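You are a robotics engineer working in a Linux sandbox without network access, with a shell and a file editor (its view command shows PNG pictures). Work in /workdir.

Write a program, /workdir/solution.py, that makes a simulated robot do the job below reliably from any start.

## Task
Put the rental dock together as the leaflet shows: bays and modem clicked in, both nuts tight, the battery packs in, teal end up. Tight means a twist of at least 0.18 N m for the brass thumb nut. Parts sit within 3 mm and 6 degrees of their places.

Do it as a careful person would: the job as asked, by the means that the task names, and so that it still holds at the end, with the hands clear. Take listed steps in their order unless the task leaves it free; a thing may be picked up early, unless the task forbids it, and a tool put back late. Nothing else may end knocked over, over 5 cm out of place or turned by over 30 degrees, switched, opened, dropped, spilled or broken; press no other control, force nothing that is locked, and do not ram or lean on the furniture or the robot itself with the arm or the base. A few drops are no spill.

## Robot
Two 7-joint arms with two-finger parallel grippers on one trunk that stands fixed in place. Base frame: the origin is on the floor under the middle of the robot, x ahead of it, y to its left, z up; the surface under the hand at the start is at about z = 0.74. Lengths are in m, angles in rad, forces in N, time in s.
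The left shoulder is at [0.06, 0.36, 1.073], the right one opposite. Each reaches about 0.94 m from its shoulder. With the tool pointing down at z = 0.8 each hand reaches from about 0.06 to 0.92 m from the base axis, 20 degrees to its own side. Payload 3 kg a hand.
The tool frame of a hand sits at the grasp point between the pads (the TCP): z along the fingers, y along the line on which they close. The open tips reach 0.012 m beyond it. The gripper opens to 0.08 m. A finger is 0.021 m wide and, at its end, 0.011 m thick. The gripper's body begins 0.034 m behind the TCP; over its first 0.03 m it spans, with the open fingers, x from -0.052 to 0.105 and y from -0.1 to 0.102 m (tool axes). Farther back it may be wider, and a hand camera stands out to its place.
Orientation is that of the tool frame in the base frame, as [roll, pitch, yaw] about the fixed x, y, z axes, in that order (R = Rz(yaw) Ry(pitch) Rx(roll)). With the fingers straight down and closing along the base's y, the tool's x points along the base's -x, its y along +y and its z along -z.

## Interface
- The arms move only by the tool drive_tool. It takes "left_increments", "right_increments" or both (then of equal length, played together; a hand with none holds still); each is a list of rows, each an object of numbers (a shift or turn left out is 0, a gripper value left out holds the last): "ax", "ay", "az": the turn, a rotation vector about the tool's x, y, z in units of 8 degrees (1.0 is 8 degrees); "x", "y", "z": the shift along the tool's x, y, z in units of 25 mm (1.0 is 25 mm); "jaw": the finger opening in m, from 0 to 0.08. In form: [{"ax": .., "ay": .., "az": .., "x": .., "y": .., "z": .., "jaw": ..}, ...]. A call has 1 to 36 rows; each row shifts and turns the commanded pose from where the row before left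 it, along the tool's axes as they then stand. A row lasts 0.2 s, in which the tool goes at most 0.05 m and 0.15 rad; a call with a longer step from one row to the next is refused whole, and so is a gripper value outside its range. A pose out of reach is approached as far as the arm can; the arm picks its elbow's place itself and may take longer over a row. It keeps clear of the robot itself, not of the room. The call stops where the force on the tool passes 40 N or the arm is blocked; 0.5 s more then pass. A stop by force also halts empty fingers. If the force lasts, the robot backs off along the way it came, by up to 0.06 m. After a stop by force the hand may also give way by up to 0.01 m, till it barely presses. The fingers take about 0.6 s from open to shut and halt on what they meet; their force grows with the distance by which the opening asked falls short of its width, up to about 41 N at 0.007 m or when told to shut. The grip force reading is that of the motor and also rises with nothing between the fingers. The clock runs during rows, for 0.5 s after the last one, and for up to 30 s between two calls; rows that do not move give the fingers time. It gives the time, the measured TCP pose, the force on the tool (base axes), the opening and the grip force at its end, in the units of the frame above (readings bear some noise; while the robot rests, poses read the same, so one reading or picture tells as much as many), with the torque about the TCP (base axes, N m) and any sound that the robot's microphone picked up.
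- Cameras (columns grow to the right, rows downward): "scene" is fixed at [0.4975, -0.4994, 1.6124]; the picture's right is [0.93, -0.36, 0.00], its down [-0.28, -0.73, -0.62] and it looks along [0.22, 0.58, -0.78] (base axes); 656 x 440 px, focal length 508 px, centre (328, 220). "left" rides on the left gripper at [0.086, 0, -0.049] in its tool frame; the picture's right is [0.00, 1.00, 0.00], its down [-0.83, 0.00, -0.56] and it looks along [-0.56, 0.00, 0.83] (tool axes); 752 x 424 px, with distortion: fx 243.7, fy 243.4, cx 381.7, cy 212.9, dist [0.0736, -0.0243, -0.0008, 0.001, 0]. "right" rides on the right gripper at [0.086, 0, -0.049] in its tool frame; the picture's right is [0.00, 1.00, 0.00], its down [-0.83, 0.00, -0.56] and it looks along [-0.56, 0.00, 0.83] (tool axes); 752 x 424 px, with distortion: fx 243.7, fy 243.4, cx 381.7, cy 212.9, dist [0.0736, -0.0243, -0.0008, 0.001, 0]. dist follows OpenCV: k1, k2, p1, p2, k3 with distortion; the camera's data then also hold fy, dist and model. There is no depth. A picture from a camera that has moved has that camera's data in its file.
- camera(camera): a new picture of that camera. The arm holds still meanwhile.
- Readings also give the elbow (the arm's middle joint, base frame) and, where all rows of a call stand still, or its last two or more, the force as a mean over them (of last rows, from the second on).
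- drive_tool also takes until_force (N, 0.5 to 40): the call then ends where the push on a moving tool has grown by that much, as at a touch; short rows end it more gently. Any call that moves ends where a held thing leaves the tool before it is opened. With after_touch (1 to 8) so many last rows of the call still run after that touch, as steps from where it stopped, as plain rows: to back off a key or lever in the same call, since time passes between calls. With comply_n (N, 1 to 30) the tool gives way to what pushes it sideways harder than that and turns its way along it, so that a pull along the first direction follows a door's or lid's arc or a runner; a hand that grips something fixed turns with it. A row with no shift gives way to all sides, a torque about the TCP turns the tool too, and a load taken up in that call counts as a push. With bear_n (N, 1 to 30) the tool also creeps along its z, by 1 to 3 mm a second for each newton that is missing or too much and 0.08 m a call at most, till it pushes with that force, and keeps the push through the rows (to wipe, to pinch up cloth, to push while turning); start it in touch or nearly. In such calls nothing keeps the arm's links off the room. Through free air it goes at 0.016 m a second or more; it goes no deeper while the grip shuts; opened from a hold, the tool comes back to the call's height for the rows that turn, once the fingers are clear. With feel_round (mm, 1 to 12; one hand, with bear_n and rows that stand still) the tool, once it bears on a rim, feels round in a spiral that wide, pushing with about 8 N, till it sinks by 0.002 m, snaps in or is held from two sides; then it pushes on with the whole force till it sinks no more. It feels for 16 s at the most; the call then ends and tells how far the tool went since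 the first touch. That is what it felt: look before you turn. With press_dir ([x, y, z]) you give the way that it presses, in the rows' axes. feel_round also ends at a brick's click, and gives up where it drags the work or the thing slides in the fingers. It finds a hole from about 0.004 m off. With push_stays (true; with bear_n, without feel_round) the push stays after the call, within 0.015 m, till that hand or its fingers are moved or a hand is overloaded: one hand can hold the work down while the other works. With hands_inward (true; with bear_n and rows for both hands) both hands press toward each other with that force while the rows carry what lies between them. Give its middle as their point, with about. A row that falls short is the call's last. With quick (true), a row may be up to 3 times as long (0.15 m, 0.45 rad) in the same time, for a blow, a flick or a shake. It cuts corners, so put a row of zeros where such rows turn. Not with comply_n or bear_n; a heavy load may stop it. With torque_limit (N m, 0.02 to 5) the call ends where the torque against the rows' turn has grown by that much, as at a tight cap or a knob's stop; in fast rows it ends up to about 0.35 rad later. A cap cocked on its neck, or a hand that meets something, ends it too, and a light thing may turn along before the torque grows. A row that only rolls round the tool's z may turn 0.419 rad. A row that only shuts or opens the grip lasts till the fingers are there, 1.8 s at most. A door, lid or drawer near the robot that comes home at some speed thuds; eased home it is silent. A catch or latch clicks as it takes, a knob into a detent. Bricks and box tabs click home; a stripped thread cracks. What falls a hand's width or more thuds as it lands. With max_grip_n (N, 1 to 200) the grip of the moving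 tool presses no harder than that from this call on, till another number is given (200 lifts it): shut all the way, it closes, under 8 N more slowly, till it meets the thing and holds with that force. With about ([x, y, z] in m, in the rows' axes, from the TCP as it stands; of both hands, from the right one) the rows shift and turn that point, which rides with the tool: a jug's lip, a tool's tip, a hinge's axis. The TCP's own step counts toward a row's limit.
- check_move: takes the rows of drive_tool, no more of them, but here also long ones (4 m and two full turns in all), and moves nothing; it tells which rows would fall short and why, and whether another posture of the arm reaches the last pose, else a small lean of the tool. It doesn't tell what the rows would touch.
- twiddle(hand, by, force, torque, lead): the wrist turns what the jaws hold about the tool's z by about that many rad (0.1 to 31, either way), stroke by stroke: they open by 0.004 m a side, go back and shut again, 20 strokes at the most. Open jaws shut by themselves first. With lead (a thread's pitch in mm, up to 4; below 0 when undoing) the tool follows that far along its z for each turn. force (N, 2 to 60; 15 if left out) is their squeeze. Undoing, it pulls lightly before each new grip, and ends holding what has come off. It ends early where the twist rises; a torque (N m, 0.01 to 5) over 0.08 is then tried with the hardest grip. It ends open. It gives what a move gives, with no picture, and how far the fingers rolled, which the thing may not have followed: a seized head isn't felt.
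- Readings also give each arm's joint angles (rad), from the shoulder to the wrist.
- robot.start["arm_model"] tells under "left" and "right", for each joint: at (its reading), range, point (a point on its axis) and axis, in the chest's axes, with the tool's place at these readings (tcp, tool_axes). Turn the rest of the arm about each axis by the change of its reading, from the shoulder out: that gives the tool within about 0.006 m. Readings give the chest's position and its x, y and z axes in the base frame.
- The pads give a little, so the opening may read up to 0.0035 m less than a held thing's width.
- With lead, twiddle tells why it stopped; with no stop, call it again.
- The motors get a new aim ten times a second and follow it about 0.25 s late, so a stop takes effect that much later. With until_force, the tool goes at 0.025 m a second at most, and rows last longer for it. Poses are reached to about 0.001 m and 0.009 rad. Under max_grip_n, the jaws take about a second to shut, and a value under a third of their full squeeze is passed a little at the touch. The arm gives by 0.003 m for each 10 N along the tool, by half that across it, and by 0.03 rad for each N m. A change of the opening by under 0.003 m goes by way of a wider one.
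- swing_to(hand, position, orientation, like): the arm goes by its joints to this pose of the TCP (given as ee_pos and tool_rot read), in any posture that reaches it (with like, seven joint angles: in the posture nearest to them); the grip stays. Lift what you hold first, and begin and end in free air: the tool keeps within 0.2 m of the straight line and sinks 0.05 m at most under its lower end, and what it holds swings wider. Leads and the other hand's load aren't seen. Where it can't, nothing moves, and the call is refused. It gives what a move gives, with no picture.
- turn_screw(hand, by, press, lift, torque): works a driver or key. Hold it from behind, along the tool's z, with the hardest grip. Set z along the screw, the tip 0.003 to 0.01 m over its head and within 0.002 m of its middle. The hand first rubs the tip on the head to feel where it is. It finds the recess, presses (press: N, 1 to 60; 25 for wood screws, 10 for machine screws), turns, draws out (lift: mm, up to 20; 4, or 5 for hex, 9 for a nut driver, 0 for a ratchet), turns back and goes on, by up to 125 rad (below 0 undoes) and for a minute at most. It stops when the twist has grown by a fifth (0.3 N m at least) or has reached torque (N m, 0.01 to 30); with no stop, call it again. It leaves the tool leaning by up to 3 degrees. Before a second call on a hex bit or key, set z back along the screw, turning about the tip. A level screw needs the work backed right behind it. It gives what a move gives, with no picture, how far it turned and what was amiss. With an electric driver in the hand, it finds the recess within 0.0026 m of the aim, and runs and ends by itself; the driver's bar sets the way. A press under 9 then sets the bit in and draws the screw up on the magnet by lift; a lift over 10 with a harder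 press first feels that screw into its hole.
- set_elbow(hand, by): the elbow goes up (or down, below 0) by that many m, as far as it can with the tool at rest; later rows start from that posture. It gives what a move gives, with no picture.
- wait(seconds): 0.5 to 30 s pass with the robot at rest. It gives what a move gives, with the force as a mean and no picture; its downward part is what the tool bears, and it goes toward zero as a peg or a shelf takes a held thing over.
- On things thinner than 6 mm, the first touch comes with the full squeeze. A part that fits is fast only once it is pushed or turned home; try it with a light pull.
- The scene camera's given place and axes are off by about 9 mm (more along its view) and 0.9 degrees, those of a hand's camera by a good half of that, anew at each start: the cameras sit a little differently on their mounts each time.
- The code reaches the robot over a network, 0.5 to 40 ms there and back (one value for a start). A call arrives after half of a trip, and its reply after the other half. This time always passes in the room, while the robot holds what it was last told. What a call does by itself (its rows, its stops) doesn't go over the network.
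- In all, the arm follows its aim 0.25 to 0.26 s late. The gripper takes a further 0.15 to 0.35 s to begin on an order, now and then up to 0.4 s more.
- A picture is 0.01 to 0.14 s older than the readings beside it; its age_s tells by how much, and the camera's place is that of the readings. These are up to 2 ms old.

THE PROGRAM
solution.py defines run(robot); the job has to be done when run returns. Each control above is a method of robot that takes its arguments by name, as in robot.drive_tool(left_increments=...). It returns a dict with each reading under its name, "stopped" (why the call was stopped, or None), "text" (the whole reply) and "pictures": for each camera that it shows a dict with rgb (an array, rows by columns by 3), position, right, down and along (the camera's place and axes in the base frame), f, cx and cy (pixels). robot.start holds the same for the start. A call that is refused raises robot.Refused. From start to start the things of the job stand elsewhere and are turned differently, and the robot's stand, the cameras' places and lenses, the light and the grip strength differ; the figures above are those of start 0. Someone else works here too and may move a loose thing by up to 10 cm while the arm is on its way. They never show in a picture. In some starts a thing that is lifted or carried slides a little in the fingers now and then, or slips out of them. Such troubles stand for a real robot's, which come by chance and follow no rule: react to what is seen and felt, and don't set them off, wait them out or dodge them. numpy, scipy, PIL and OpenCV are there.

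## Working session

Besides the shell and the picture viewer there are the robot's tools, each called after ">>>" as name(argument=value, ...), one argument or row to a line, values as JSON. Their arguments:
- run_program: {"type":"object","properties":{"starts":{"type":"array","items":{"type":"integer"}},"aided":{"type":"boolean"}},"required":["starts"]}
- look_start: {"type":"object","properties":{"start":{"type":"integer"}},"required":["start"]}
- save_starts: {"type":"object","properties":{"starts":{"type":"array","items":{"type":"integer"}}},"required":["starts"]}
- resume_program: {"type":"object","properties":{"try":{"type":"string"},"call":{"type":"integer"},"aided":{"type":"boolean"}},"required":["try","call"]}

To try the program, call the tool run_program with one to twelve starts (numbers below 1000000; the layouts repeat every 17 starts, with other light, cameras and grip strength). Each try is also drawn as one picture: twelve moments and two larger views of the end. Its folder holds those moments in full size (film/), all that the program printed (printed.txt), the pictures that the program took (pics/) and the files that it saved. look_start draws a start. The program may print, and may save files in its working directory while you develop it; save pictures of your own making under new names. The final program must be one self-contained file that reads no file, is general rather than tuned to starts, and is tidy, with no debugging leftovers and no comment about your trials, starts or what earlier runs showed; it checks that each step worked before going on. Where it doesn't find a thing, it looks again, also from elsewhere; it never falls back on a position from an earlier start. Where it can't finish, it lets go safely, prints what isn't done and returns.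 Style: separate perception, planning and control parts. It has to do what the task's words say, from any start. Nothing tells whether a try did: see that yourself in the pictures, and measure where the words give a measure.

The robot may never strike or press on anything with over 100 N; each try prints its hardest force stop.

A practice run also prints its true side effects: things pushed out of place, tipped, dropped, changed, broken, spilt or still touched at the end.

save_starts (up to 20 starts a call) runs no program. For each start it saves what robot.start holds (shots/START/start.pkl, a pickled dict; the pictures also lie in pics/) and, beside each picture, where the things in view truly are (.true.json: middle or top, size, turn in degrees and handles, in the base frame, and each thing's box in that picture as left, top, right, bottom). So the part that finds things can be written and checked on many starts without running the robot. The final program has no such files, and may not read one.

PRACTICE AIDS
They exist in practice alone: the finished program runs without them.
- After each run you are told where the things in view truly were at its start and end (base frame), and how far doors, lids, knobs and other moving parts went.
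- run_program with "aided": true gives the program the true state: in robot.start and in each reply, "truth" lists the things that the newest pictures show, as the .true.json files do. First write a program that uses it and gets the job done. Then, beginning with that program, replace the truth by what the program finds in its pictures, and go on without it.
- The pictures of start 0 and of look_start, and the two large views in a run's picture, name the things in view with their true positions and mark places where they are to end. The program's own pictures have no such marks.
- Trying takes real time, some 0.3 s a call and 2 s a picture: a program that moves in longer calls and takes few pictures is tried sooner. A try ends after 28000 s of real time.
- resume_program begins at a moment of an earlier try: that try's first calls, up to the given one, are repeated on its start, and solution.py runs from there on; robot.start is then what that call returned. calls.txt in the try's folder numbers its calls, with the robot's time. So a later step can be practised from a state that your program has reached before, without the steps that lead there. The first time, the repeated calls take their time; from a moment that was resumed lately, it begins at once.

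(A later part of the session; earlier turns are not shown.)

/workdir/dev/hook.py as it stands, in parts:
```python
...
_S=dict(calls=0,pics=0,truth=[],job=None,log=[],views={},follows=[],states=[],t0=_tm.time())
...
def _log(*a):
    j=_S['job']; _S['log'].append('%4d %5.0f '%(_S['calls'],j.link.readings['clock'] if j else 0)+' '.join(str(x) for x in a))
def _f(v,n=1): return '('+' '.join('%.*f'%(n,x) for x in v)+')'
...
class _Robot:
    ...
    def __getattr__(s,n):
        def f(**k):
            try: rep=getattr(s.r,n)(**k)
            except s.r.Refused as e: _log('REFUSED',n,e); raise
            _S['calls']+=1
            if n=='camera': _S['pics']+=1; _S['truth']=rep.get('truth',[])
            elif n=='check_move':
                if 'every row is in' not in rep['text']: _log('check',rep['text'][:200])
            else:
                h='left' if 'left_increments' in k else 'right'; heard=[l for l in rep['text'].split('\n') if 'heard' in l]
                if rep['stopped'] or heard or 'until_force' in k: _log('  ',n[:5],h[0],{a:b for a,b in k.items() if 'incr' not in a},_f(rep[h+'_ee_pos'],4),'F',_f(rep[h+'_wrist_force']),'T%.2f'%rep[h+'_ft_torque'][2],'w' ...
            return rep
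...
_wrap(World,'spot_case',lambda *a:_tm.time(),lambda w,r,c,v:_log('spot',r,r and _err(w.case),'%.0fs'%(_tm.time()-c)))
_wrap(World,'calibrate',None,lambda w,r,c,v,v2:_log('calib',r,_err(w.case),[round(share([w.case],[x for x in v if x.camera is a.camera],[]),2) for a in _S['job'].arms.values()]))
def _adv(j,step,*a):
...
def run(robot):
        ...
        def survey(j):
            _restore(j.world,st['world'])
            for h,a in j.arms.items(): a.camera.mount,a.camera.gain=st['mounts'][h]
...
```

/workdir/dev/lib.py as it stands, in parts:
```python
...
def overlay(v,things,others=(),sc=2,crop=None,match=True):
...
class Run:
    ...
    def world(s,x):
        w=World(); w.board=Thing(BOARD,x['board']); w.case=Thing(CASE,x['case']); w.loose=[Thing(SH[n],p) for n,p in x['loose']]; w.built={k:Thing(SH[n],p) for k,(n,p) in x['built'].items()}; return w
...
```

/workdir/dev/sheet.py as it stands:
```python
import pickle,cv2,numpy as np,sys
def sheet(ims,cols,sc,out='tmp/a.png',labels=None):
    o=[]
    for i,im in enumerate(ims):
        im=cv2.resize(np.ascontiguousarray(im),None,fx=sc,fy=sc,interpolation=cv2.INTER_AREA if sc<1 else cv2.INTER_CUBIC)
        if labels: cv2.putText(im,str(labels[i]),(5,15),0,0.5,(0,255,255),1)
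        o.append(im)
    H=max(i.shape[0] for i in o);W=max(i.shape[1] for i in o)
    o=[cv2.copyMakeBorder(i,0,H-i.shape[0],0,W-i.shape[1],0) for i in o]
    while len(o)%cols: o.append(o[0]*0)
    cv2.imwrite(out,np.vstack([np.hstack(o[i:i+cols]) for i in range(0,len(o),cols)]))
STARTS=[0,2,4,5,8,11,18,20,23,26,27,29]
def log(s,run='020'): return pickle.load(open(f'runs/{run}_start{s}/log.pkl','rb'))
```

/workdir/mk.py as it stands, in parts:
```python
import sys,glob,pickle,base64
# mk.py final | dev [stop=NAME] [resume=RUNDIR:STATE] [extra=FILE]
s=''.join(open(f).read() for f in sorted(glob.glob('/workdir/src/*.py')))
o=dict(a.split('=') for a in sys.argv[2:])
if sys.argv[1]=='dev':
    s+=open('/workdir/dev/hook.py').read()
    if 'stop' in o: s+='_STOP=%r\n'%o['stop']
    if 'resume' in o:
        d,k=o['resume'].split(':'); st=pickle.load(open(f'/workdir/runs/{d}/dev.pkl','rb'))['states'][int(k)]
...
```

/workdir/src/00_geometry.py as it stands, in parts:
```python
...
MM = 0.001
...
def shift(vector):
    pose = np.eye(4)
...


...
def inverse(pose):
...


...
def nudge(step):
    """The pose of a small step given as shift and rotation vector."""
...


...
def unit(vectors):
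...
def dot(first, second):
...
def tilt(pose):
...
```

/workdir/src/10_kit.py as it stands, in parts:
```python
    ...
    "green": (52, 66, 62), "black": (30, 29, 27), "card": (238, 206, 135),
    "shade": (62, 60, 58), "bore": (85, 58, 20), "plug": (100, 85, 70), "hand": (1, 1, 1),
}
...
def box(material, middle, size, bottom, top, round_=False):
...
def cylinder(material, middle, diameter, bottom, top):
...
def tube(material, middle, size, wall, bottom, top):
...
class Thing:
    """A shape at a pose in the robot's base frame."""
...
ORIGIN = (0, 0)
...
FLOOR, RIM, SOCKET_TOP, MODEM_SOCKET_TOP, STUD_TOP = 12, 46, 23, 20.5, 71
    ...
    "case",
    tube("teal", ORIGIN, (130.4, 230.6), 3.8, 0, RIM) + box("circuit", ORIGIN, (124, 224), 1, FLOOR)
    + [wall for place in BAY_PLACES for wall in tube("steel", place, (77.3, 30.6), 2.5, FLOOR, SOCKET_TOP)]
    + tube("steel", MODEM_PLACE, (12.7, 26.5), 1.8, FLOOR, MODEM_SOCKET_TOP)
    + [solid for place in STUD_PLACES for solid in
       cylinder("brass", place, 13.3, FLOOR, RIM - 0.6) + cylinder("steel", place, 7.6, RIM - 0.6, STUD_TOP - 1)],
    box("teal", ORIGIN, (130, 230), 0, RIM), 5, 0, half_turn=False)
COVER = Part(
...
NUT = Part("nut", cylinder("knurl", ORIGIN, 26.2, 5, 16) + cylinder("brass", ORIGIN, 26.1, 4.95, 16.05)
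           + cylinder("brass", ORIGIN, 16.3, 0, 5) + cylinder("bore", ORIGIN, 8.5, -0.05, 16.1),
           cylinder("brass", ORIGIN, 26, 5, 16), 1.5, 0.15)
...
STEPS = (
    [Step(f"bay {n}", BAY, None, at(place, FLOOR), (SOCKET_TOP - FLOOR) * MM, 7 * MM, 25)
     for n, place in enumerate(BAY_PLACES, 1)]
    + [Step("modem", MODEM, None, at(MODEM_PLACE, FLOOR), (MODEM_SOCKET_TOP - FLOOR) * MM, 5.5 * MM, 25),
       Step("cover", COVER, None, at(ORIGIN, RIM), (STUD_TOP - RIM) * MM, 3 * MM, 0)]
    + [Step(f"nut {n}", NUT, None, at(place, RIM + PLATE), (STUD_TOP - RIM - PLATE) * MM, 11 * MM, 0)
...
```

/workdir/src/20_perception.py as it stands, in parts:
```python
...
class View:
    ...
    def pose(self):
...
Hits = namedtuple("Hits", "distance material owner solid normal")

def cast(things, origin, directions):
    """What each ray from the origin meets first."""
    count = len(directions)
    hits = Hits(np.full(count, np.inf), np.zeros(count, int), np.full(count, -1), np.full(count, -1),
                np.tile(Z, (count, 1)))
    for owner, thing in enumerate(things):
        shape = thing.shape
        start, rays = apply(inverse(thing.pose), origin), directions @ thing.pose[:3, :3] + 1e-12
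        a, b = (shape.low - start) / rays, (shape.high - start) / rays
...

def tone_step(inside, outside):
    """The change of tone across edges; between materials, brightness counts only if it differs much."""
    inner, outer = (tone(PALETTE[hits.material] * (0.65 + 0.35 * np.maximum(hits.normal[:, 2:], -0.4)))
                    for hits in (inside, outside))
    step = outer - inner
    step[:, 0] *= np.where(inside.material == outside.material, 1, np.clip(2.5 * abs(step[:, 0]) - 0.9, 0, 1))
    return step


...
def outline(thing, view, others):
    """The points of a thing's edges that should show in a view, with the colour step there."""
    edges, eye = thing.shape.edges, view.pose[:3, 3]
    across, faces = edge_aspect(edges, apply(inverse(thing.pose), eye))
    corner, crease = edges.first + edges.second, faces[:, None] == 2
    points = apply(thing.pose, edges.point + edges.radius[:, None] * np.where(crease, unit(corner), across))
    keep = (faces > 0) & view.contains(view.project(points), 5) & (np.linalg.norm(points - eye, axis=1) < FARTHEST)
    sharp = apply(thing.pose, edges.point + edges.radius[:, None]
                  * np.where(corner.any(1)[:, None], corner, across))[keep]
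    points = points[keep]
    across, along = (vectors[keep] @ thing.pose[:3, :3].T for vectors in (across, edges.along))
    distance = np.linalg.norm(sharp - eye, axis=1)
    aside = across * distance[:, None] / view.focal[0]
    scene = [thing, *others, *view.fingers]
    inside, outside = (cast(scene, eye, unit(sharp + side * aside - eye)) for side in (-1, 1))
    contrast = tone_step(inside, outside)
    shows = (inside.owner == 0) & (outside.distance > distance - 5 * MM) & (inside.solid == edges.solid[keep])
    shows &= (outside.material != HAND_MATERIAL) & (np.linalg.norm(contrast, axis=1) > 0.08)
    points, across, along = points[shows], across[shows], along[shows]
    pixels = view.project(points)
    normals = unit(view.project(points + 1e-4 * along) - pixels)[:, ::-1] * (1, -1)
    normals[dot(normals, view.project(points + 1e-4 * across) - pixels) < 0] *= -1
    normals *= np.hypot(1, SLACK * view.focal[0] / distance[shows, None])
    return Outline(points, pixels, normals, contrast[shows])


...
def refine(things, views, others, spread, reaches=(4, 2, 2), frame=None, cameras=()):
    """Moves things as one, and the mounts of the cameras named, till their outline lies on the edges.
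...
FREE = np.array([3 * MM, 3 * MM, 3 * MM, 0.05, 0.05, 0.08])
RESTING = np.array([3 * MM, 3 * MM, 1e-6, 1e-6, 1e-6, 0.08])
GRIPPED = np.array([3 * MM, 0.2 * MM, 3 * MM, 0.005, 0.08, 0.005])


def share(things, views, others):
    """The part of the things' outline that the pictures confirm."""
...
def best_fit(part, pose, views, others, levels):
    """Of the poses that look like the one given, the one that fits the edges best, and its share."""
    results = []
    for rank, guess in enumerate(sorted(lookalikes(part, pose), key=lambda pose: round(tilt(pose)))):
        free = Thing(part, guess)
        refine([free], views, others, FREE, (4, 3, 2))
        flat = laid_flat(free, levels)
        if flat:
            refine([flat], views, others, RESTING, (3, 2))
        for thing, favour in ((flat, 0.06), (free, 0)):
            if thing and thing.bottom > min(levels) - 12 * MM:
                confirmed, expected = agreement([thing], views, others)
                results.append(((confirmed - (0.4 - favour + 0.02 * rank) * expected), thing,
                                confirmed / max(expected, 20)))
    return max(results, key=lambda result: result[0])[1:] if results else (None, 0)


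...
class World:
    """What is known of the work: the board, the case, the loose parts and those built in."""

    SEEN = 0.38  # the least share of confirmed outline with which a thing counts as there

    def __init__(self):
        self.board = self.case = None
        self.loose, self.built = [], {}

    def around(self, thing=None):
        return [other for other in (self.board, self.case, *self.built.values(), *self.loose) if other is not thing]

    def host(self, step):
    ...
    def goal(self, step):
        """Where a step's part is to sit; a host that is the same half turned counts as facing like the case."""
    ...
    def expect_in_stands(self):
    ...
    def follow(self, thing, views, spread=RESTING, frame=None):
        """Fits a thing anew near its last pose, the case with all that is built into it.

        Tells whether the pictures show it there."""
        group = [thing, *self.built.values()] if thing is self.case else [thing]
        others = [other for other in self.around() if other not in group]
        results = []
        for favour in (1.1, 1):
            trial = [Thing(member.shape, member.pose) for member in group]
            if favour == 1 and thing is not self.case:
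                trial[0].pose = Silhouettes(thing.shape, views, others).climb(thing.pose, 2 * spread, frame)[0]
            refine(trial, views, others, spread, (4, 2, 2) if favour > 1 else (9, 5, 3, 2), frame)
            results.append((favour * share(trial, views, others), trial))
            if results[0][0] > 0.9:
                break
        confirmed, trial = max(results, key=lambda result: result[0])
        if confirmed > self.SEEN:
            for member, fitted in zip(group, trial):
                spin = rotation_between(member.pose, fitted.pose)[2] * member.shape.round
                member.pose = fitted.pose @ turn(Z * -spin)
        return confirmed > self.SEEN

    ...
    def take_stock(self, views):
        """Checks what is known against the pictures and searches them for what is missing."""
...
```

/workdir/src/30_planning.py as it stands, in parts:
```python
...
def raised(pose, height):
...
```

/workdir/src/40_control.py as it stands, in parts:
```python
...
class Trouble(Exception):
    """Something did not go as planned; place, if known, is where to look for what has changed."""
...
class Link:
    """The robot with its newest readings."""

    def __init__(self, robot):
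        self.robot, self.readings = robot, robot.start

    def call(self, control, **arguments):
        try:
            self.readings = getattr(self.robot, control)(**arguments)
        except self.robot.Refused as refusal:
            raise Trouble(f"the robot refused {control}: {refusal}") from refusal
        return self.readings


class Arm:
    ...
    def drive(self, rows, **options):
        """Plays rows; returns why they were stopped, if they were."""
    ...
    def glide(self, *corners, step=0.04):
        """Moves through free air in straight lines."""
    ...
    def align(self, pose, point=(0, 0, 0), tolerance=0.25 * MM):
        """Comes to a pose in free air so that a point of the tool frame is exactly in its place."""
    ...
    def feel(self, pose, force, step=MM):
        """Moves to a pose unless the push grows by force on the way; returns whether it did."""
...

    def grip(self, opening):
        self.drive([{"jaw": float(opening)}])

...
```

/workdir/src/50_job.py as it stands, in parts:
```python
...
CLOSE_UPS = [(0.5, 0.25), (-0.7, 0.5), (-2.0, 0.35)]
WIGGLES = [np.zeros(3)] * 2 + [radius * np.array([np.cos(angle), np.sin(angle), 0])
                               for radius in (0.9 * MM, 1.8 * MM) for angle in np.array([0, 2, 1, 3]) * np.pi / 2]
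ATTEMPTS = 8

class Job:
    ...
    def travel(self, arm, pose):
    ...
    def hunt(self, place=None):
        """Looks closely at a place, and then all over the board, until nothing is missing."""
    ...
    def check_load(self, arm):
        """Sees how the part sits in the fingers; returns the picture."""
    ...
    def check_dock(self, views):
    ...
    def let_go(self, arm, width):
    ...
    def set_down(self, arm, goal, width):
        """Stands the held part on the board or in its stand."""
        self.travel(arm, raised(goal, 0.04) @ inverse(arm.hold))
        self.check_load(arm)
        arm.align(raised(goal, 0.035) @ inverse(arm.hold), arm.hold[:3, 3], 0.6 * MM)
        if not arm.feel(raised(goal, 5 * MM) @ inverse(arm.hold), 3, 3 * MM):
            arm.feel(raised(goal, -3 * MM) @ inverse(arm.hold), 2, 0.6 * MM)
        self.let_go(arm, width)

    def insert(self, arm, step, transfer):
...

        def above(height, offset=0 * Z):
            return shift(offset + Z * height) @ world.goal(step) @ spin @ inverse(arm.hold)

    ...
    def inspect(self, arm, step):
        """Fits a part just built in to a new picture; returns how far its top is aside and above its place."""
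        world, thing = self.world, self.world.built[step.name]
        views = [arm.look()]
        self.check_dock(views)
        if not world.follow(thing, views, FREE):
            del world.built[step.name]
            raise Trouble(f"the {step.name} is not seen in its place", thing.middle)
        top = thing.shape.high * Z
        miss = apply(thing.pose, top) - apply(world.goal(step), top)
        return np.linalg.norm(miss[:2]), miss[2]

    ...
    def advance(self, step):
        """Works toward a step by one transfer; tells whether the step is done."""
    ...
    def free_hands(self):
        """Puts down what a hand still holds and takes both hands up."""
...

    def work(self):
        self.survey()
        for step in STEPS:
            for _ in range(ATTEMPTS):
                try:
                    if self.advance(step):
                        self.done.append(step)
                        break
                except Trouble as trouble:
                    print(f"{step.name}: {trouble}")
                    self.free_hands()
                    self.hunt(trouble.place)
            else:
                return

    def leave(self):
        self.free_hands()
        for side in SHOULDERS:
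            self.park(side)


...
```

```bash
cd /workdir && export OMP_NUM_THREADS=1 && python - <<'EOF'
p='src/10_kit.py'; s=open(p).read()
s=s.replace('tube("teal", ORIGIN, (130.4, 230.6), 3.8, 0, RIM) + box("circuit", ORIGIN, (124, 224), 1, FLOOR)','tube("teal", ORIGIN, (130, 230.1), 3.6, 0, RIM) + box("circuit", ORIGIN, (122, 221.7), 1, FLOOR)')
s=s.replace('(77.3, 30.6), 2.5,','(77.2, 30.5), 2.5,')
s=s.replace('cylinder("brass", place, 13.3, FLOOR, RIM - 0.6) + cylinder("steel", place, 7.6, RIM - 0.6, STUD_TOP - 1)]','cylinder("brass", place, 13.7, FLOOR, RIM - 0.4) + cylinder("steel", place, 7.5, RIM - 0.4, STUD_TOP - 1.3)]')
s=s.replace('box("teal", ORIGIN, (130, 230), 0, RIM), 5, 0, half_turn=False)','box("teal", ORIGIN, (130, 230), 0, RIM), 5, (0, 0, 3.2), half_turn=False)')
s=s.replace("(SOCKET_TOP - FLOOR) * MM, 7 * MM, 25)","(SOCKET_TOP - FLOOR) * MM, 9 * MM, 25)").replace("(MODEM_SOCKET_TOP - FLOOR) * MM, 5.5 * MM, 25)","(MODEM_SOCKET_TOP - FLOOR) * MM, 7 * MM, 25)")
open(p,'w').write(s)

p='src/20_perception.py'; s=open(p).read()
i=s.index('        results = []\n        for favour in (1.1, 1):'); j=s.index('        if confirmed > self.SEEN:\n            for member')
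s=s[:i]+'''        frame, results = shift(thing.middle) if frame is None else frame, []
        for step in RESTARTS[:3 if thing is self.case else None]:
            moved = frame @ nudge(step * spread) @ inverse(frame)
            trial = [Thing(member.shape, moved @ member.pose) for member in group]
            refine(trial, views, others, spread, (9, 5, 3, 2) if results else (4, 2, 2), moved @ frame)
            results.append((share(trial, views, others) * (1 if results else 1.05), trial))
            if results[-1][0] > self.SURE:
                break
        confirmed, trial = max(results, key=lambda result: result[0])
'''+s[j:]
s=s.replace('''    SEEN = 0.38  # the least share of confirmed outline with which a thing counts as there
''','''    SEEN, SURE = 0.42, 0.72  # shares of confirmed outline: a thing counts as there; no better fit is sought
''')
s=s.replace('''GRIPPED = np.array([3 * MM, 0.2 * MM, 3 * MM, 0.005, 0.08, 0.005])
''','''GRIPPED = np.array([3 * MM, 0.2 * MM, 3 * MM, 0.005, 0.08, 0.005])
SEATED = np.array([0.5 * MM, 0.5 * MM, 0.5 * MM, 0.03, 0.03, 0.02])
RESTARTS = np.random.default_rng(0).normal(size=(16, 6)) * np.r_[0, 0, np.linspace(0.7, 2, 14)][:, None]
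''')
open(p,'w').write(s)
EOF
cat > dev/f1.py <<'EOF'
# f1.py RUN [filter]: redo follows offline with errors vs truth
exec(open('dev/lib.py').read())
R=Run(sys.argv[1]); ks=[int(a) for a in sys.argv[2:]]
def err(t,T):
    nm={'modem':'plug'}.get(t.shape.name,t.shape.name); c=[x for x in T if x['name'].endswith(nm)]
    if not c: return ''
    x=min(c,key=lambda x:np.linalg.norm(np.array(x['centre'])-t.middle))
    return 'err %s tilt %.1f/%s'%(((t.middle-x['centre'])*1e3).round(1),np.degrees(tilt(t.pose)),x['tilt'])
for k,c in enumerate(R.d['follows']):
    if 'index' not in c or (ks and k not in ks): continue
    w,t,V,c=R.follow(k); sp=c['spread']
    if c['frame'] is None and sp[3]<0.01: sp=RESTING
    t0=time.time(); ok=w.follow(t,V,sp,c['frame']); dt=time.time()-t0
    g=[t,*w.built.values()] if t is w.case else [t]
    print(k,t.shape.name,'held' if c['frame'] is not None else '',ok,'%.2f'%share(g,V,[o for o in w.around() if o not in g]),err(t,V[-1].truth),'%.1fs'%dt)
EOF
python dev/f1.py 022_start9 1 2 3 4 5 6 7 10 14 15 16 17 37 42 43 44 49 50 52 54 56; grep -n "held" runs/022_start9/dev.txt | awk 'NR>34' | cut -c1-150 | head -50
```

```text
1 bay  True 0.94 err [0.1 0.3 0.1] tilt 0.0/0 0.1s
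2 bay  True 0.88 err [0.3 0.1 0.1] tilt 0.0/0 0.2s
3 bay held True 0.76 err [0.3 0.5 0. ] tilt 0.4/0 0.1s
4 bay held True 0.62 err [ 0.3  1.1 -0.6] tilt 0.7/1 2.7s
5 case  True 0.70 err [ 0.4  0.4 -0.2] tilt 0.1/0 0.2s
6 bay held True 0.64 err [ 1.1  0.8 -0. ] tilt 0.6/1 2.6s
7 case  True 0.66 err [ 0.6  0.4 -0.5] tilt 0.1/0 0.8s
10 case  True 0.69 err [ 0.4  0.8 -0.6] tilt 0.0/0 0.3s
14 bay held True 0.67 err [ 0.4 -0.1  0. ] tilt 0.5/1 1.7s
15 bay held True 0.58 err [ 0.7  0.7 -0.3] tilt 0.7/1 2.5s
16 case  True 0.57 err [ 0.1  0.5 -0.5] tilt 0.1/0 1.4s
17 bay held True 0.62 err [ 0.9  0.2 -0.2] tilt 0.3/1 2.7s
37 bay held True 0.75 err [ 0.7  0.  -0.2] tilt 0.2/1 0.1s
42 bay held True 0.77 err [-0.1  0.1  0.3] tilt 0.4/0 0.1s
43 bay held True 0.73 err [0.2 0.3 0.9] tilt 0.3/1 1.2s
44 bay held True 0.73 err [0.  0.  0.4] tilt 0.6/1 0.2s
49 bay held True 0.70 err [ 1.1  0.1 -0.4] tilt 0.7/2 0.1s
50 bay held True 0.76 err [0.3 1.4 0.4] tilt 1.2/3 0.1s
52 bay held True 0.73 err [1.4 0.8 0.7] tilt 2.5/3 0.3s
54 bay held True 0.74 err [1.6 1.  0.3] tilt 2.6/3 0.3s
56 bay held True 0.71 err [1.9 0.5 0.5] tilt 2.7/3 2.6s
161: 568   704    follow#83 bay held ok 0.46/177 d (-0.1 0.2 0.2) (0.2 0.0 -0.0) err(0.1 0.6 0.7) y-0 tilt0.1/1
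163: 574   710    follow#85 bay held ok 0.47/167 d (-0.3 0.1 0.1) (-0.0 -0.0 0.1) err(0.2 0.6 0.9) y-0 tilt0.4/1
166: 585   720    follow#87 bay held ok 0.47/168 d (0.3 0.3 -0.1) (0.3 -0.3 -0.1) err(1.1 0.0 1.0) y-0 tilt0.5/1
169: 593   728    follow#89 bay held ok 0.52/163 d (0.5 0.3 0.2) (-0.0 -0.4 0.1) err(0.3 1.0 0.6) y-0 tilt0.5/1
172: 599   735    follow#91 bay held ok 0.54/165 d (-0.3 0.4 -0.2) (0.1 -0.2 -0.0) err(0.0 0.8 0.3) y-0 tilt0.6/2
175: 608   744    follow#93 bay held ok 0.54/160 d (0.4 0.0 -0.1) (-0.1 -0.8 0.2) err(0.9 1.3 0.3) y0 tilt0.9/2
178: 617   753    follow#95 bay held ok 0.53/164 d (-0.1 -0.2 0.1) (-0.2 -0.2 0.1) err(0.6 0.8 0.8) y1 tilt0.7/1
181: 630   766    follow#97 bay held ok 0.52/161 d (0.1 0.2 -0.2) (0.0 0.2 0.1) err(0.5 1.3 1.0) y0 tilt0.1/1
184: 641   776    follow#99 bay held ok 0.56/162 d (-0.2 -0.2 -0.1) (-0.1 0.2 -0.1) err(0.8 1.3 0.3) y-0 tilt0.2/1
187: 653   788    follow#101 bay held ok 0.53/164 d (0.0 -0.2 0.2) (-0.2 -0.3 0.0) err(0.3 0.8 0.8) y0 tilt0.4/1
190: 665   800    follow#103 bay held ok 0.54/167 d (-0.2 -0.1 0.1) (-0.2 0.8 0.0) err(0.6 0.8 0.9) y1 tilt0.8/0
194: 674   813    follow#105 bay held ok 0.56/180 d (0.7 0.1 -0.4) (-0.3 -0.2 -0.3) err(-0.5 1.0 0.4) y0 tilt0.4/1
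207: 730   881    follow#110 bay held ok 0.66/183 d (-0.3 -0.6 -1.6) (-0.4 0.9 0.2) err(-0.0 0.0 0.2) y-0 tilt0.9/0
208: 733   887    follow#111 bay held ok 0.39/157 d (-2.0 0.3 -0.9) (-0.9 -5.4 1.3) err(-2.7 0.5 3.9) y1 tilt5.2/1
210: 739   892    follow#113 bay held ok 0.48/141 d (-2.8 0.0 1.2) (0.1 -0.2 0.1) err(-5.9 0.6 4.8) y2 tilt0.2/5
213: 749   901    follow#115 bay held ok 0.51/136 d (-3.0 0.1 1.1) (0.0 -0.6 0.2) err(-8.7 0.5 6.0) y1 tilt0.6/5
216: 757   908    follow#117 bay held ok 0.44/143 d (-0.4 -0.1 0.4) (0.0 -0.2 0.1) err(-9.1 0.5 6.4) y2 tilt0.4/5
219: 765   916    follow#119 bay held ok 0.45/145 d (0.9 -0.1 0.0) (0.0 0.7 -0.1) err(-7.9 0.3 5.9) y2 tilt0.2/6
222: 777   926    follow#121 bay held ok 0.38/150 d (-0.5 -0.0 0.5) (0.1 0.4 0.4) err(-8.8 0.1 6.8) y2 tilt0.4/7
225: 789   936    follow#123 bay held ok 0.47/146 d (-0.1 -0.0 0.4) (0.1 1.4 -0.1) err(-9.5 0.1 6.9) y2 tilt1.4/8
228: 801   946    follow#125 bay held ok 0.38/144 d (-1.8 0.1 0.3) (-0.1 -1.7 0.0) err(-12.4 0.2 6.5) y2 tilt1.4/10
231: 813   957    follow#127 bay held ok 0.41/147 d (1.2 0.2 -0.3) (0.1 0.9 0.1) err(-11.1 0.4 6.3) y2 tilt0.8/12
234: 825   968    follow#129 bay held ok 0.38/148 d (-0.0 -0.0 0.3) (0.0 -0.7 0.2) err(-11.9 -0.3 6.5) y3 tilt0.7/12
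237: 836   978    follow#131 bay held ok 0.35/153 d (-0.8 0.1 0.4) (0.1 0.1 0.0) err(-12.9 0.4 6.6) y2 tilt0.6/12
241: 843   984    drive l {} (0.6108 0.1834 0.8333) F (0.0 -0.8 -0.1) T0.01 w 0.0 row 22 (left hand): the held thing left the tool
```

```bash
cd /workdir && export OMP_NUM_THREADS=1 && python dev/f1.py 022_start9 110 111 113 115 117 119 121 123 125 131; sed -n 204,212p runs/022_start9/dev.txt | cut -c1-200;  python - <<'EOF'
exec(open('dev/lib.py').read())
R=Run('022_start9'); ims=[]
for k in (111,115,125):
    w,t,V,c=R.follow(k); w.follow(t,V,c['spread'],c['frame']); ims.append(overlay(V[-1],[t],w.around(t),2.5,(520,620)))
sheet(ims,3,1)
import cProfile
w,t,V,c=R.follow(15); cProfile.run("w.follow(t,V,c['spread'],c['frame'])",'tmp/prof')
import pstats; pstats.Stats('tmp/prof').sort_stats('tottime').print_stats(8)
EOF
```

```text
110 bay held True 0.76 err [ 0.3 -0.2  0. ] tilt 0.3/0 0.1s
111 bay held True 0.65 err [0.  0.6 0.4] tilt 0.4/1 2.5s
113 bay held True 0.71 err [0.5 0.6 0.3] tilt 5.2/5 2.7s
115 bay held True 0.71 err [0.  0.7 0.4] tilt 5.1/5 2.4s
117 bay held True 0.73 err [0.3 0.6 0.5] tilt 5.6/5 1.1s
119 bay held True 0.75 err [0.8 0.4 0.1] tilt 6.5/6 1.0s
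121 bay held True 0.76 err [0.8 0.3 0.6] tilt 7.1/7 0.6s
123 bay held True 0.75 err [1.1 0.2 0.3] tilt 8.3/8 2.3s
125 bay held True 0.76 err [ 0.9  0.  -0. ] tilt 10.1/10 2.2s
131 bay held True 0.61 err [-0.3  0.1  2.1] tilt 7.4/12 2.5s
 723   872    follow#109 bay  ok 0.69/446 d (0.3 0.0 0.1) (-0.0 0.0 -0.1) err(0.1 0.5 0.9) y-0 tilt0.2/0
 725   874    drive l {'until_force': 4} (0.6097 0.1824 0.8000) F (-0.4 0.4 -0.3) T-0.01 w 0.0312 
 727   878    took 0.0225 22.7
 730   881    follow#110 bay held ok 0.66/183 d (-0.3 -0.6 -1.6) (-0.4 0.9 0.2) err(-0.0 0.0 0.2) y-0 tilt0.9/0
 733   887    follow#111 bay held ok 0.39/157 d (-2.0 0.3 -0.9) (-0.9 -5.4 1.3) err(-2.7 0.5 3.9) y1 tilt5.2/1
 733   887    follow#112 case  ok 0.53/723 d (0.1 -0.1 -0.0) (0.1 -0.1 0.1) err(0.1 -0.1 0.0) y0 tilt0.2/0
 739   892    follow#113 bay held ok 0.48/141 d (-2.8 0.0 1.2) (0.1 -0.2 0.1) err(-5.9 0.6 4.8) y2 tilt0.2/5
 739   892    follow#114 case  ok 0.43/660 d (0.2 -0.2 -0.0) (0.0 -0.0 0.0) err(0.4 -0.4 0.0) y0 tilt0.2/0
 744   896    drive l {'until_force': 4} (0.6367 -0.0424 0.8250) F (-0.5 0.2 0.1) T0.01 w 0.0225 row 3 (left hand): the force on the tool changed by as much as was asked
Mon Dec 21 12:52:11 2026    tmp/prof

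         168947 function calls in 2.804 seconds

   Ordered by: internal time
   List reduced from 160 to 8 due to restriction <8>

   ncalls  tottime  percall  cumtime  percall filename:lineno(function)
     8741    1.197    0.000    1.197    0.000 {method 'reduce' of 'numpy.ufunc' objects}
      158    0.839    0.005    2.273    0.014 /workdir/src/20_perception.py:73(cast)
      237    0.055    0.000    0.055    0.000 {remap}
      505    0.052    0.000    0.093    0.000 /workdir/src/20_perception.py:47(project)
       79    0.046    0.001    0.153    0.002 /workdir/src/20_perception.py:159(find_edges)
     2828    0.044    0.000    0.070    0.000 /workdir/src/00_geometry.py:35(inverse)
       79    0.041    0.001    2.516    0.032 /workdir/src/20_perception.py:133(outline)
       16    0.039    0.002    2.260    0.141 /workdir/src/20_perception.py:198(refine)
```

View /workdir/tmp/a.png

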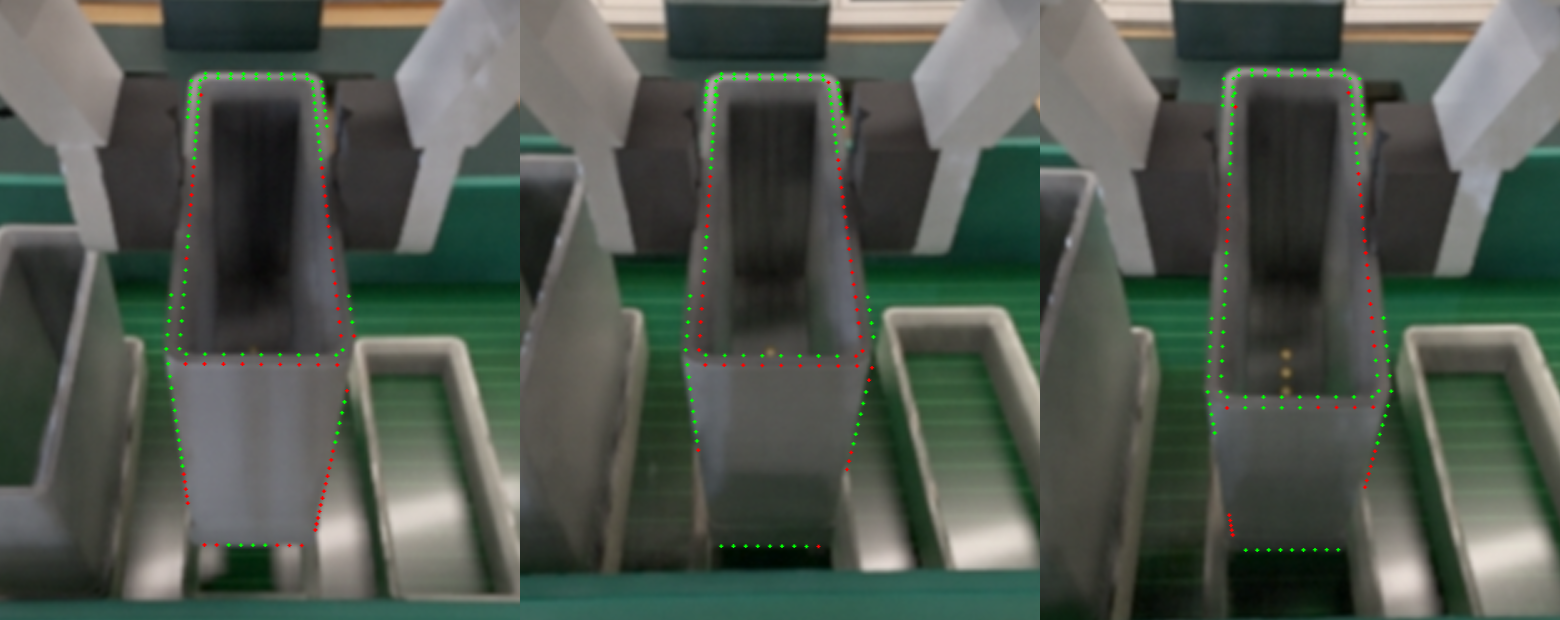

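```bash
cd /workdir && export OMP_NUM_THREADS=1 && python - <<'EOF'
p='src/10_kit.py'; s=open(p).read()
s=s.replace('"shade": (62, 60, 58)','"shade": (40, 39, 38)')
open(p,'w').write(s)
p='src/20_perception.py'; s=open(p).read()
i=s.index('def cast('); j=s.index('def tone_step')
s=s[:i]+'''def crossings(lows, highs, rays):
    """How far from the origin rays enter and leave the slabs of boxes: by axis, box and ray."""
    reciprocal = (1 / rays.T[:, None]).astype(np.float32, order="C")
    a, b = (corners.T[..., None].astype(np.float32) * reciprocal for corners in (lows, highs))
    return np.minimum(a, b), np.maximum(a, b)


def cast(things, origin, directions):
    """What each ray from the origin meets first."""
    count = len(directions)
    hits = Hits(np.full(count, np.inf), np.zeros(count, int), np.full(count, -1), np.full(count, -1),
                np.tile(Z, (count, 1)))
    for owner, thing in enumerate(things):
        shape, rotation = thing.shape, thing.pose[:3, :3]
        start, rays = (origin - thing.pose[:3, 3]) @ rotation, directions @ rotation + 1e-12
        near, far = crossings(shape.low[None] - start, shape.high[None] - start, rays)
        chosen = np.flatnonzero(near.max(0)[0] < np.minimum(far.min(0)[0], hits.distance))
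        if not len(chosen):
            continue
        rays = rays[chosen]
        near, far = crossings(shape.lows - start, shape.highs - start, rays)
        offsets = (start - (shape.lows + shape.highs) / 2)[:, :2]
        for k in np.flatnonzero(shape.rounds):
            square = dot(rays[:, :2], rays[:, :2])
            closest = -rays[:, :2] @ offsets[k] / square
            radius = (shape.highs[k, 0] - shape.lows[k, 0]) / 2
            half = np.sqrt(np.maximum(closest ** 2 - (offsets[k] @ offsets[k] - radius ** 2) / square, 0))
            near[:2, k], far[:2, k] = closest - half, closest + half
        entry = near.max(0)
        entry[(entry >= far.min(0)) | (entry <= 0)] = np.inf
        distance = entry.min(0)
        nearer = np.flatnonzero(distance < hits.distance[chosen])
        chosen, solid, distance, rays = chosen[nearer], entry[:, nearer].argmin(0), distance[nearer], rays[nearer]
        axis = near[:, solid, nearer].argmax(0)
        normal = -np.eye(3)[axis] * np.sign(rays)
        curved = shape.rounds[solid] & (axis < 2)
        normal[curved, :2] = unit(offsets[solid] + rays[:, :2] * distance[:, None])[curved]
        hits.distance[chosen], hits.material[chosen] = distance, shape.materials[solid]
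        hits.owner[chosen], hits.solid[chosen] = owner, solid
        hits.normal[chosen] = normal @ rotation.T
    return hits


'''+s[j:]
s=s.replace('''    inside, outside = (cast(scene, eye, unit(sharp + side * aside - eye)) for side in (-1, 1))
''','''    hits = cast(scene, eye, unit(np.vstack([sharp - aside, sharp + aside]) - eye))
    inside, outside = map(Hits._make, zip(*(np.split(field, 2) for field in hits)))
''')
open(p,'w').write(s)
EOF
python dev/f1.py 022_start9 2 3 4 5 6 15 16 43 50 111 113 115 117 119 121 123 125 131;  python - <<'EOF'
exec(open('dev/lib.py').read())
R=Run('022_start9')
import cProfile
w,t,V,c=R.follow(0); w.expect_in_stands(); cProfile.run("w.take_stock(V)",'tmp/prof')
import pstats; pstats.Stats('tmp/prof').sort_stats('cumtime').print_stats(18)
EOF
```

```text
2 bay  True 0.87 err [0.3 0.1 0.1] tilt 0.0/0 0.1s
3 bay held True 0.71 err [0.3 0.5 0.1] tilt 0.4/0 0.0s
4 bay held True 0.68 err [ 0.3  0.8 -0.6] tilt 0.7/1 0.6s
5 case  True 0.70 err [ 0.4  0.4 -0.2] tilt 0.1/0 0.1s
6 bay held True 0.63 err [1.  0.8 0. ] tilt 0.7/1 0.8s
15 bay held True 0.67 err [ 0.6  0.7 -0.2] tilt 0.7/1 0.9s
16 case  True 0.54 err [ 0.1  0.5 -0.5] tilt 0.1/0 0.5s
43 bay held True 0.79 err [0.3 0.4 1.1] tilt 0.4/1 0.4s
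50 bay held True 0.78 err [0.6 1.6 0.7] tilt 1.3/3 0.0s
111 bay held True 0.63 err [0.1 0.7 0.3] tilt 0.6/1 0.8s
113 bay held True 0.66 err [0.1 0.6 1.5] tilt 2.4/5 0.9s
115 bay held True 0.70 err [-0.3  0.7  1.6] tilt 2.4/5 0.9s
117 bay held True 0.68 err [-0.2  0.   1.8] tilt 2.8/5 0.9s
119 bay held True 0.70 err [0.8 0.4 0.1] tilt 6.5/6 0.9s
121 bay held True 0.72 err [1.  0.2 0.5] tilt 7.1/7 0.8s
123 bay held True 0.70 err [1.1 0.1 0.3] tilt 8.4/8 0.7s
125 bay held True 0.65 err [ 1.  -0.4 -0.1] tilt 10.2/10 0.7s
131 bay held True 0.65 err [-0.1  0.2  1.8] tilt 8.1/12 0.7s
Mon Dec 21 12:53:55 2026    tmp/prof

         5237498 function calls (5226529 primitive calls) in 57.473 seconds

   Ordered by: cumulative time
   List reduced from 259 to 18 due to restriction <18>

   ncalls  tottime  percall  cumtime  percall filename:lineno(function)
        1    0.000    0.000   57.482   57.482 {built-in method builtins.exec}
        1    0.000    0.000   57.482   57.482 <string>:1(<module>)
        1    0.001    0.001   57.482   57.482 /workdir/src/20_perception.py:515(take_stock)
        4    0.002    0.000   57.240   14.310 /workdir/src/20_perception.py:418(search)
      321    4.028    0.013   35.311    0.110 /workdir/src/20_perception.py:286(score)
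       22    0.003    0.000   19.979    0.908 /workdir/src/20_perception.py:392(best_fit)
       58    0.062    0.001   18.249    0.315 /workdir/src/20_perception.py:305(climb)
        4    0.050    0.013   17.934    4.484 /workdir/src/20_perception.py:335(rough_poses)
       63    0.393    0.006   15.157    0.241 /workdir/src/20_perception.py:205(refine)
     3510    0.105    0.000   15.090    0.004 /workdir/src/20_perception.py:187(outlines)
     3510    1.212    0.000   14.977    0.004 /workdir/src/20_perception.py:139(outline)
     8325    4.198    0.001   14.775    0.002 /workdir/src/20_perception.py:130(edge_aspect)
     9780    3.304    0.000   12.935    0.001 /workdir/src/20_perception.py:274(_read)
    14445    0.394    0.000   12.484    0.001 /workdir/src/20_perception.py:298(<genexpr>)
42589/31789    0.068    0.000    9.893    0.000 {built-in method builtins.sorted}
       40    0.001    0.000    9.842    0.246 /workdir/src/20_perception.py:425(<genexpr>)
     3570    3.490    0.001    7.942    0.002 /workdir/src/20_perception.py:80(cast)
    31470    4.483    0.000    7.879    0.000 /workdir/src/20_perception.py:47(project)
```

```bash
cd /workdir && export OMP_NUM_THREADS=1 && python - <<'EOF'
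p='src/40_control.py'; s=open(p).read()
s=s.replace('''    """The robot with its newest readings."""

    def __init__(self, robot):
        self.robot, self.readings = robot, robot.start
''','''    """The robot with its newest readings, and the number of clicks that it has heard."""

    def __init__(self, robot):
        self.robot, self.readings, self.clicks = robot, robot.start, 0
''')
s=s.replace('''from refusal
        return self.readings''','''from refusal
        self.clicks += any("snap" in line for line in self.readings["text"].splitlines() if "heard" in line)
        return self.readings''')
s=s.replace('''    def grip(self, opening):''','''    def feel_round(self, force):
        """Searches in a small spiral for the opening under the held part, and presses it in."""
        self.drive([{}] * 2, bear_n=force, feel_round=4, press_dir=(-self.pose[2, :3]).tolist())

    def grip(self, opening):''')
open(p,'w').write(s)

p='src/50_job.py'; s=open(p).read()
i=s.index('WIGGLES = '); j=s.index('ATTEMPTS = ')
s=s[:i]+s[j:]
i=s.index('        def above(height, offset'); j=s.index('        self.let_go(arm, width)\n        world.loose.remove(thing)')
s=s[:i]+'''        def above(height):
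            return raised(world.goal(step), height) @ spin @ inverse(arm.hold)

        def height():
            return thing.pose[2, 3] - world.goal(step)[2, 3]

        self.travel(arm, above(step.entry + 0.025))
        self.check_dock(self.check_load(arm))
        clicks = self.link.clicks
        for _ in range(3):
            arm.align(above(step.entry + 5 * MM), arm.hold[:3, 3], 0.6 * MM)
            self.check_dock(self.check_load(arm))
            arm.align(above(step.entry + 3 * MM), arm.hold[:3, 3])
            arm.feel(above(-3 * MM), 4)
            for _ in range(2):
                if height() > step.inside:
                    arm.feel_round(max(step.push, 8))
            if step.push and height() < step.inside:
                arm.feel(raised(arm.pose, -0.015), step.push)
            if self.link.clicks > clicks if step.push else height() < step.inside:
                break
            arm.glide(raised(arm.pose, step.entry + 5 * MM - height()), step=0.01)
        else:
            raise Trouble(f"the {step.name} does not go in")
'''+s[j:]
s=s.replace("if not world.follow(thing, views, FREE):","if not world.follow(thing, views, SEATED * (1, 1, 4 if step.part is NUT else 1, 1, 1, 1), thing.pose):")
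i=s.index('    def work(self):'); j=s.index('    def leave(self):')
s=s[:i]+'''    def carry_out(self, step):
        """Works at a step until it is done, looking round anew after each trouble."""
        trouble = None
        for _ in range(ATTEMPTS):
            try:
                if trouble:
                    self.free_hands()
                    self.hunt(trouble.place)
                    trouble = None
                if self.advance(step):
                    return
            except Trouble as caught:
                print(f"{step.name}: {caught}")
                trouble = caught
        raise Trouble(f"the {step.name} could not be fitted")

    def work(self):
        self.survey()
        for step in STEPS:
            self.carry_out(step)
            self.done.append(step)

'''+s[j:]
open(p,'w').write(s)
p='dev/hook.py'; s=open(p).read()
s=s.replace("if rep['stopped'] or heard or 'until_force' in k:","if 'feel_round' in k: _log('   FEEL',[l for l in rep['text'].split('\\n') if not l.startswith(('left_','right_','chest','clock'))])\n                if rep['stopped'] or heard or 'until_force' in k or 'bear_n' in k:")
s=s.replace("{a:b for a,b in k.items() if 'incr' not in a}","' '.join('%s=%s'%(a[:5],b) for a,b in k.items() if 'incr' not in a and a!='press_dir')")
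s=s.replace(".replace('stopped in ','').split(';')[0]",".replace('stopped in ','').split(';')[0].replace(' (left hand)','').replace(' (right hand)','').replace('the force on the tool changed by as much as was asked','touch')")
s=s.replace("[round(share([w.case],[x for x in v if x.camera is a.camera],[]),2) for a in _S['job'].arms.values()]","_f([share([w.case],[x for x in v if x.camera is a.camera],[]) for a in _S['job'].arms.values()],2)")
open(p,'w').write(s)
EOF
python mk.py dev
```

```text
(no output)
```

>>> run_program(
  starts=[1,3,7,10],
  aided=true,
)

```text
start 1: the program ran to its end; ended at 1009 s after 594 calls; force stops 0; side effects: none; picture: runs/023_start1/film.png
truly, at the start (base frame, m): dock cover middle [0.8, -0.126, 0.771], turned 92.0 degrees; rent sign middle [0.815, -0.3, 0.803], turned -90.0 degrees; slim battery pack middle [0.625, -0.22, 0.808], turned -90.0 degrees; slim battery pack middle [0.625, -0.275, 0.808], turned -90.0 degrees; slim battery pack middle [0.625, -0.33, 0.808], turned -90.0 degrees; charging bay middle [0.865, 0.219, 0.773], turned -5.0 degrees; charging bay middle [0.789, 0.298, 0.773], turned -119.0 degrees; charging bay middle [0.6, 0.323, 0.773], turned -59.0 degrees; modem plug middle [0.818, 0.246, 0.763], turned 159.0 degrees; brass thumb nut middle [0.851, 0.15, 0.756], turned -14.0 degrees; brass thumb nut middle [0.714, 0.112, 0.756], turned 164.0 degrees; rental dock case middle [0.65, -0.04, 0.783], turned -90.0 degrees; rental dock board middle [0.735, -0.04, 0.758], turned -90.0 degrees
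truly, at the end (base frame, m): dock cover middle [0.651, -0.041, 0.807], turned -90.0 degrees; rent sign middle [0.699, -0.041, 0.855], turned -91.0 degrees; slim battery pack middle [0.636, 0.004, 0.828], turned -90.0 degrees; slim battery pack middle [0.635, -0.04, 0.828], turned -90.0 degrees; slim battery pack middle [0.636, -0.087, 0.828], turned -90.0 degrees; charging bay middle [0.636, -0.086, 0.785], turned -90.0 degrees; charging bay middle [0.636, 0.005, 0.785], turned 90.0 degrees; charging bay middle [0.636, -0.04, 0.785], turned 90.0 degrees; brass thumb nut middle [0.635, 0.055, 0.808], turned 151.0 degrees; brass thumb nut middle [0.636, -0.135, 0.808], turned 104.0 degrees
The dock is put together.

start 3: the program ran to its end; ended at 573 s after 369 calls; force stops 0; side effects: none; picture: runs/023_start3/film.png
truly, at the start (base frame, m): dock cover middle [0.82, -0.04, 0.771], turned -90.0 degrees; rent sign middle [0.815, -0.3, 0.803], turned -90.0 degrees; slim battery pack middle [0.625, -0.22, 0.808], turned -90.0 degrees; slim battery pack middle [0.625, -0.275, 0.808], turned -90.0 degrees; slim battery pack middle [0.625, -0.33, 0.808], turned -90.0 degrees; charging bay middle [0.882, 0.176, 0.773], turned -37.0 degrees; charging bay middle [0.545, 0.022, 0.773], turned 177.0 degrees; charging bay middle [0.777, 0.254, 0.773], turned 66.0 degrees; modem plug middle [0.697, 0.339, 0.763], turned -131.0 degrees; brass thumb nut middle [0.609, 0.334, 0.756], turned -17.0 degrees; brass thumb nut middle [0.531, 0.136, 0.756], turned 82.0 degrees; rental dock case middle [0.65, -0.04, 0.783], turned -90.0 degrees; rental dock board middle [0.735, -0.04, 0.758], turned -90.0 degrees
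truly, at the end (base frame, m): dock cover middle [0.82, -0.04, 0.771], turned -90.0 degrees; rent sign middle [0.815, -0.3, 0.803], turned -90.0 degrees; slim battery pack middle [0.625, -0.22, 0.808], turned -90.0 degrees; slim battery pack middle [0.625, -0.275, 0.808], turned -90.0 degrees; slim battery pack middle [0.625, -0.33, 0.808], turned -90.0 degrees; charging bay middle [0.882, 0.176, 0.773], turned -37.0 degrees; charging bay middle [0.636, 0.003, 0.784], turned 112.0 degrees; charging bay middle [0.63, 0.2, 0.773], turned 91.0 degrees; modem plug middle [0.697, 0.339, 0.763], turned -131.0 degrees; brass thumb nut middle [0.609, 0.334, 0.756], turned -17.0 degrees; brass thumb nut middle [0.531, 0.136, 0.756], turned 82.0 degrees
bay 1: the bay slipped out of the fingers
bay 1: something has changed round the bay
bay 1: something has changed round the bay
bay 1: something has changed round the bay
bay 1: the left arm did not get where it was sent (None)
bay 1: the left arm did not get where it was sent (None)
bay 1: the right arm did not get where it was sent (None)
bay 1: the right arm did not get where it was sent (None)
Stopped: the bay 1 could not be fitted
Not done: bay 1, bay 2, bay 3, modem, cover, nut 1, nut 2, sign, pack 1, pack 2, pack 3

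start 7: the program ran to its end; ended at 1043 s after 606 calls; force stops 0; side effects: none; picture: runs/023_start7/film.png
truly, at the start (base frame, m): dock cover middle [0.82, 0.06, 0.771], turned -90.0 degrees; rent sign middle [0.815, -0.2, 0.803], turned -90.0 degrees; slim battery pack middle [0.625, -0.12, 0.808], turned -90.0 degrees; slim battery pack middle [0.625, -0.175, 0.808], turned -90.0 degrees; slim battery pack middle [0.625, -0.23, 0.808], turned -90.0 degrees; charging bay middle [0.86, 0.297, 0.773], turned 143.0 degrees; charging bay middle [0.615, 0.252, 0.773], turned 5.0 degrees; charging bay middle [0.773, 0.364, 0.773], turned -145.0 degrees; modem plug middle [0.838, 0.219, 0.763], turned -98.0 degrees; brass thumb nut middle [0.652, 0.419, 0.756], turned 107.0 degrees; brass thumb nut middle [0.744, 0.289, 0.756], turned 6.0 degrees; rental dock case middle [0.65, 0.06, 0.783], turned -90.0 degrees; rental dock board middle [0.735, 0.06, 0.758], turned -90.0 degrees
truly, at the end (base frame, m): dock cover middle [0.652, 0.06, 0.807], turned -90.0 degrees; rent sign middle [0.696, 0.059, 0.855], turned -90.0 degrees; slim battery pack middle [0.636, 0.104, 0.828], turned -89.0 degrees; slim battery pack middle [0.636, 0.059, 0.828], turned -90.0 degrees; slim battery pack middle [0.637, 0.015, 0.828], turned -89.0 degrees; charging bay middle [0.636, 0.015, 0.785], turned 90.0 degrees; charging bay middle [0.636, 0.06, 0.785], turned 90.0 degrees; charging bay middle [0.636, 0.105, 0.785], turned 90.0 degrees; brass thumb nut middle [0.636, 0.155, 0.808], turned 69.0 degrees; brass thumb nut middle [0.637, -0.035, 0.808], turned -5.0 degrees
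The dock is put together.

start 10: the program ran to its end; ended at 1149 s after 711 calls; force stops 0; side effects: none; picture: runs/023_start10/film.png
truly, at the start (base frame, m): dock cover middle [0.82, 0.06, 0.771], turned -90.0 degrees; rent sign middle [0.815, -0.2, 0.803], turned -90.0 degrees; slim battery pack middle [0.625, -0.12, 0.808], turned -90.0 degrees; slim battery pack middle [0.625, -0.175, 0.808], turned -90.0 degrees; slim battery pack middle [0.625, -0.23, 0.808], turned -90.0 degrees; charging bay middle [0.568, 0.277, 0.773], turned -3.0 degrees; charging bay middle [0.669, 0.301, 0.773], turned 88.0 degrees; charging bay middle [0.818, 0.364, 0.773], turned -161.0 degrees; modem plug middle [0.607, 0.272, 0.763], turned -60.0 degrees; brass thumb nut middle [0.9, 0.206, 0.756], turned 166.0 degrees; brass thumb nut middle [0.529, 0.192, 0.756], turned 85.0 degrees; rental dock case middle [0.65, 0.06, 0.783], turned -90.0 degrees; rental dock board middle [0.735, 0.06, 0.758], turned -90.0 degrees
truly, at the end (base frame, m): dock cover middle [0.65, 0.061, 0.807], turned -90.0 degrees; rent sign middle [0.694, 0.061, 0.855], turned -90.0 degrees; slim battery pack middle [0.634, 0.106, 0.828], turned -90.0 degrees; slim battery pack middle [0.634, 0.016, 0.828], turned -90.0 degrees; slim battery pack middle [0.634, 0.062, 0.828], turned 89.0 degrees; charging bay middle [0.635, 0.107, 0.785], turned 90.0 degrees; charging bay middle [0.634, 0.017, 0.785], turned -90.0 degrees; charging bay middle [0.635, 0.062, 0.785], turned -91.0 degrees; brass thumb nut middle [0.634, -0.033, 0.808], turned 52.0 degrees; brass thumb nut middle [0.636, 0.157, 0.808], turned -49.0 degrees
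nut 2: the robot refused drive_tool: row 2 steps farther than a row can; nothing moved
nut 2: the robot refused drive_tool: row 2 steps farther than a row can; nothing moved
The dock is put together.
```

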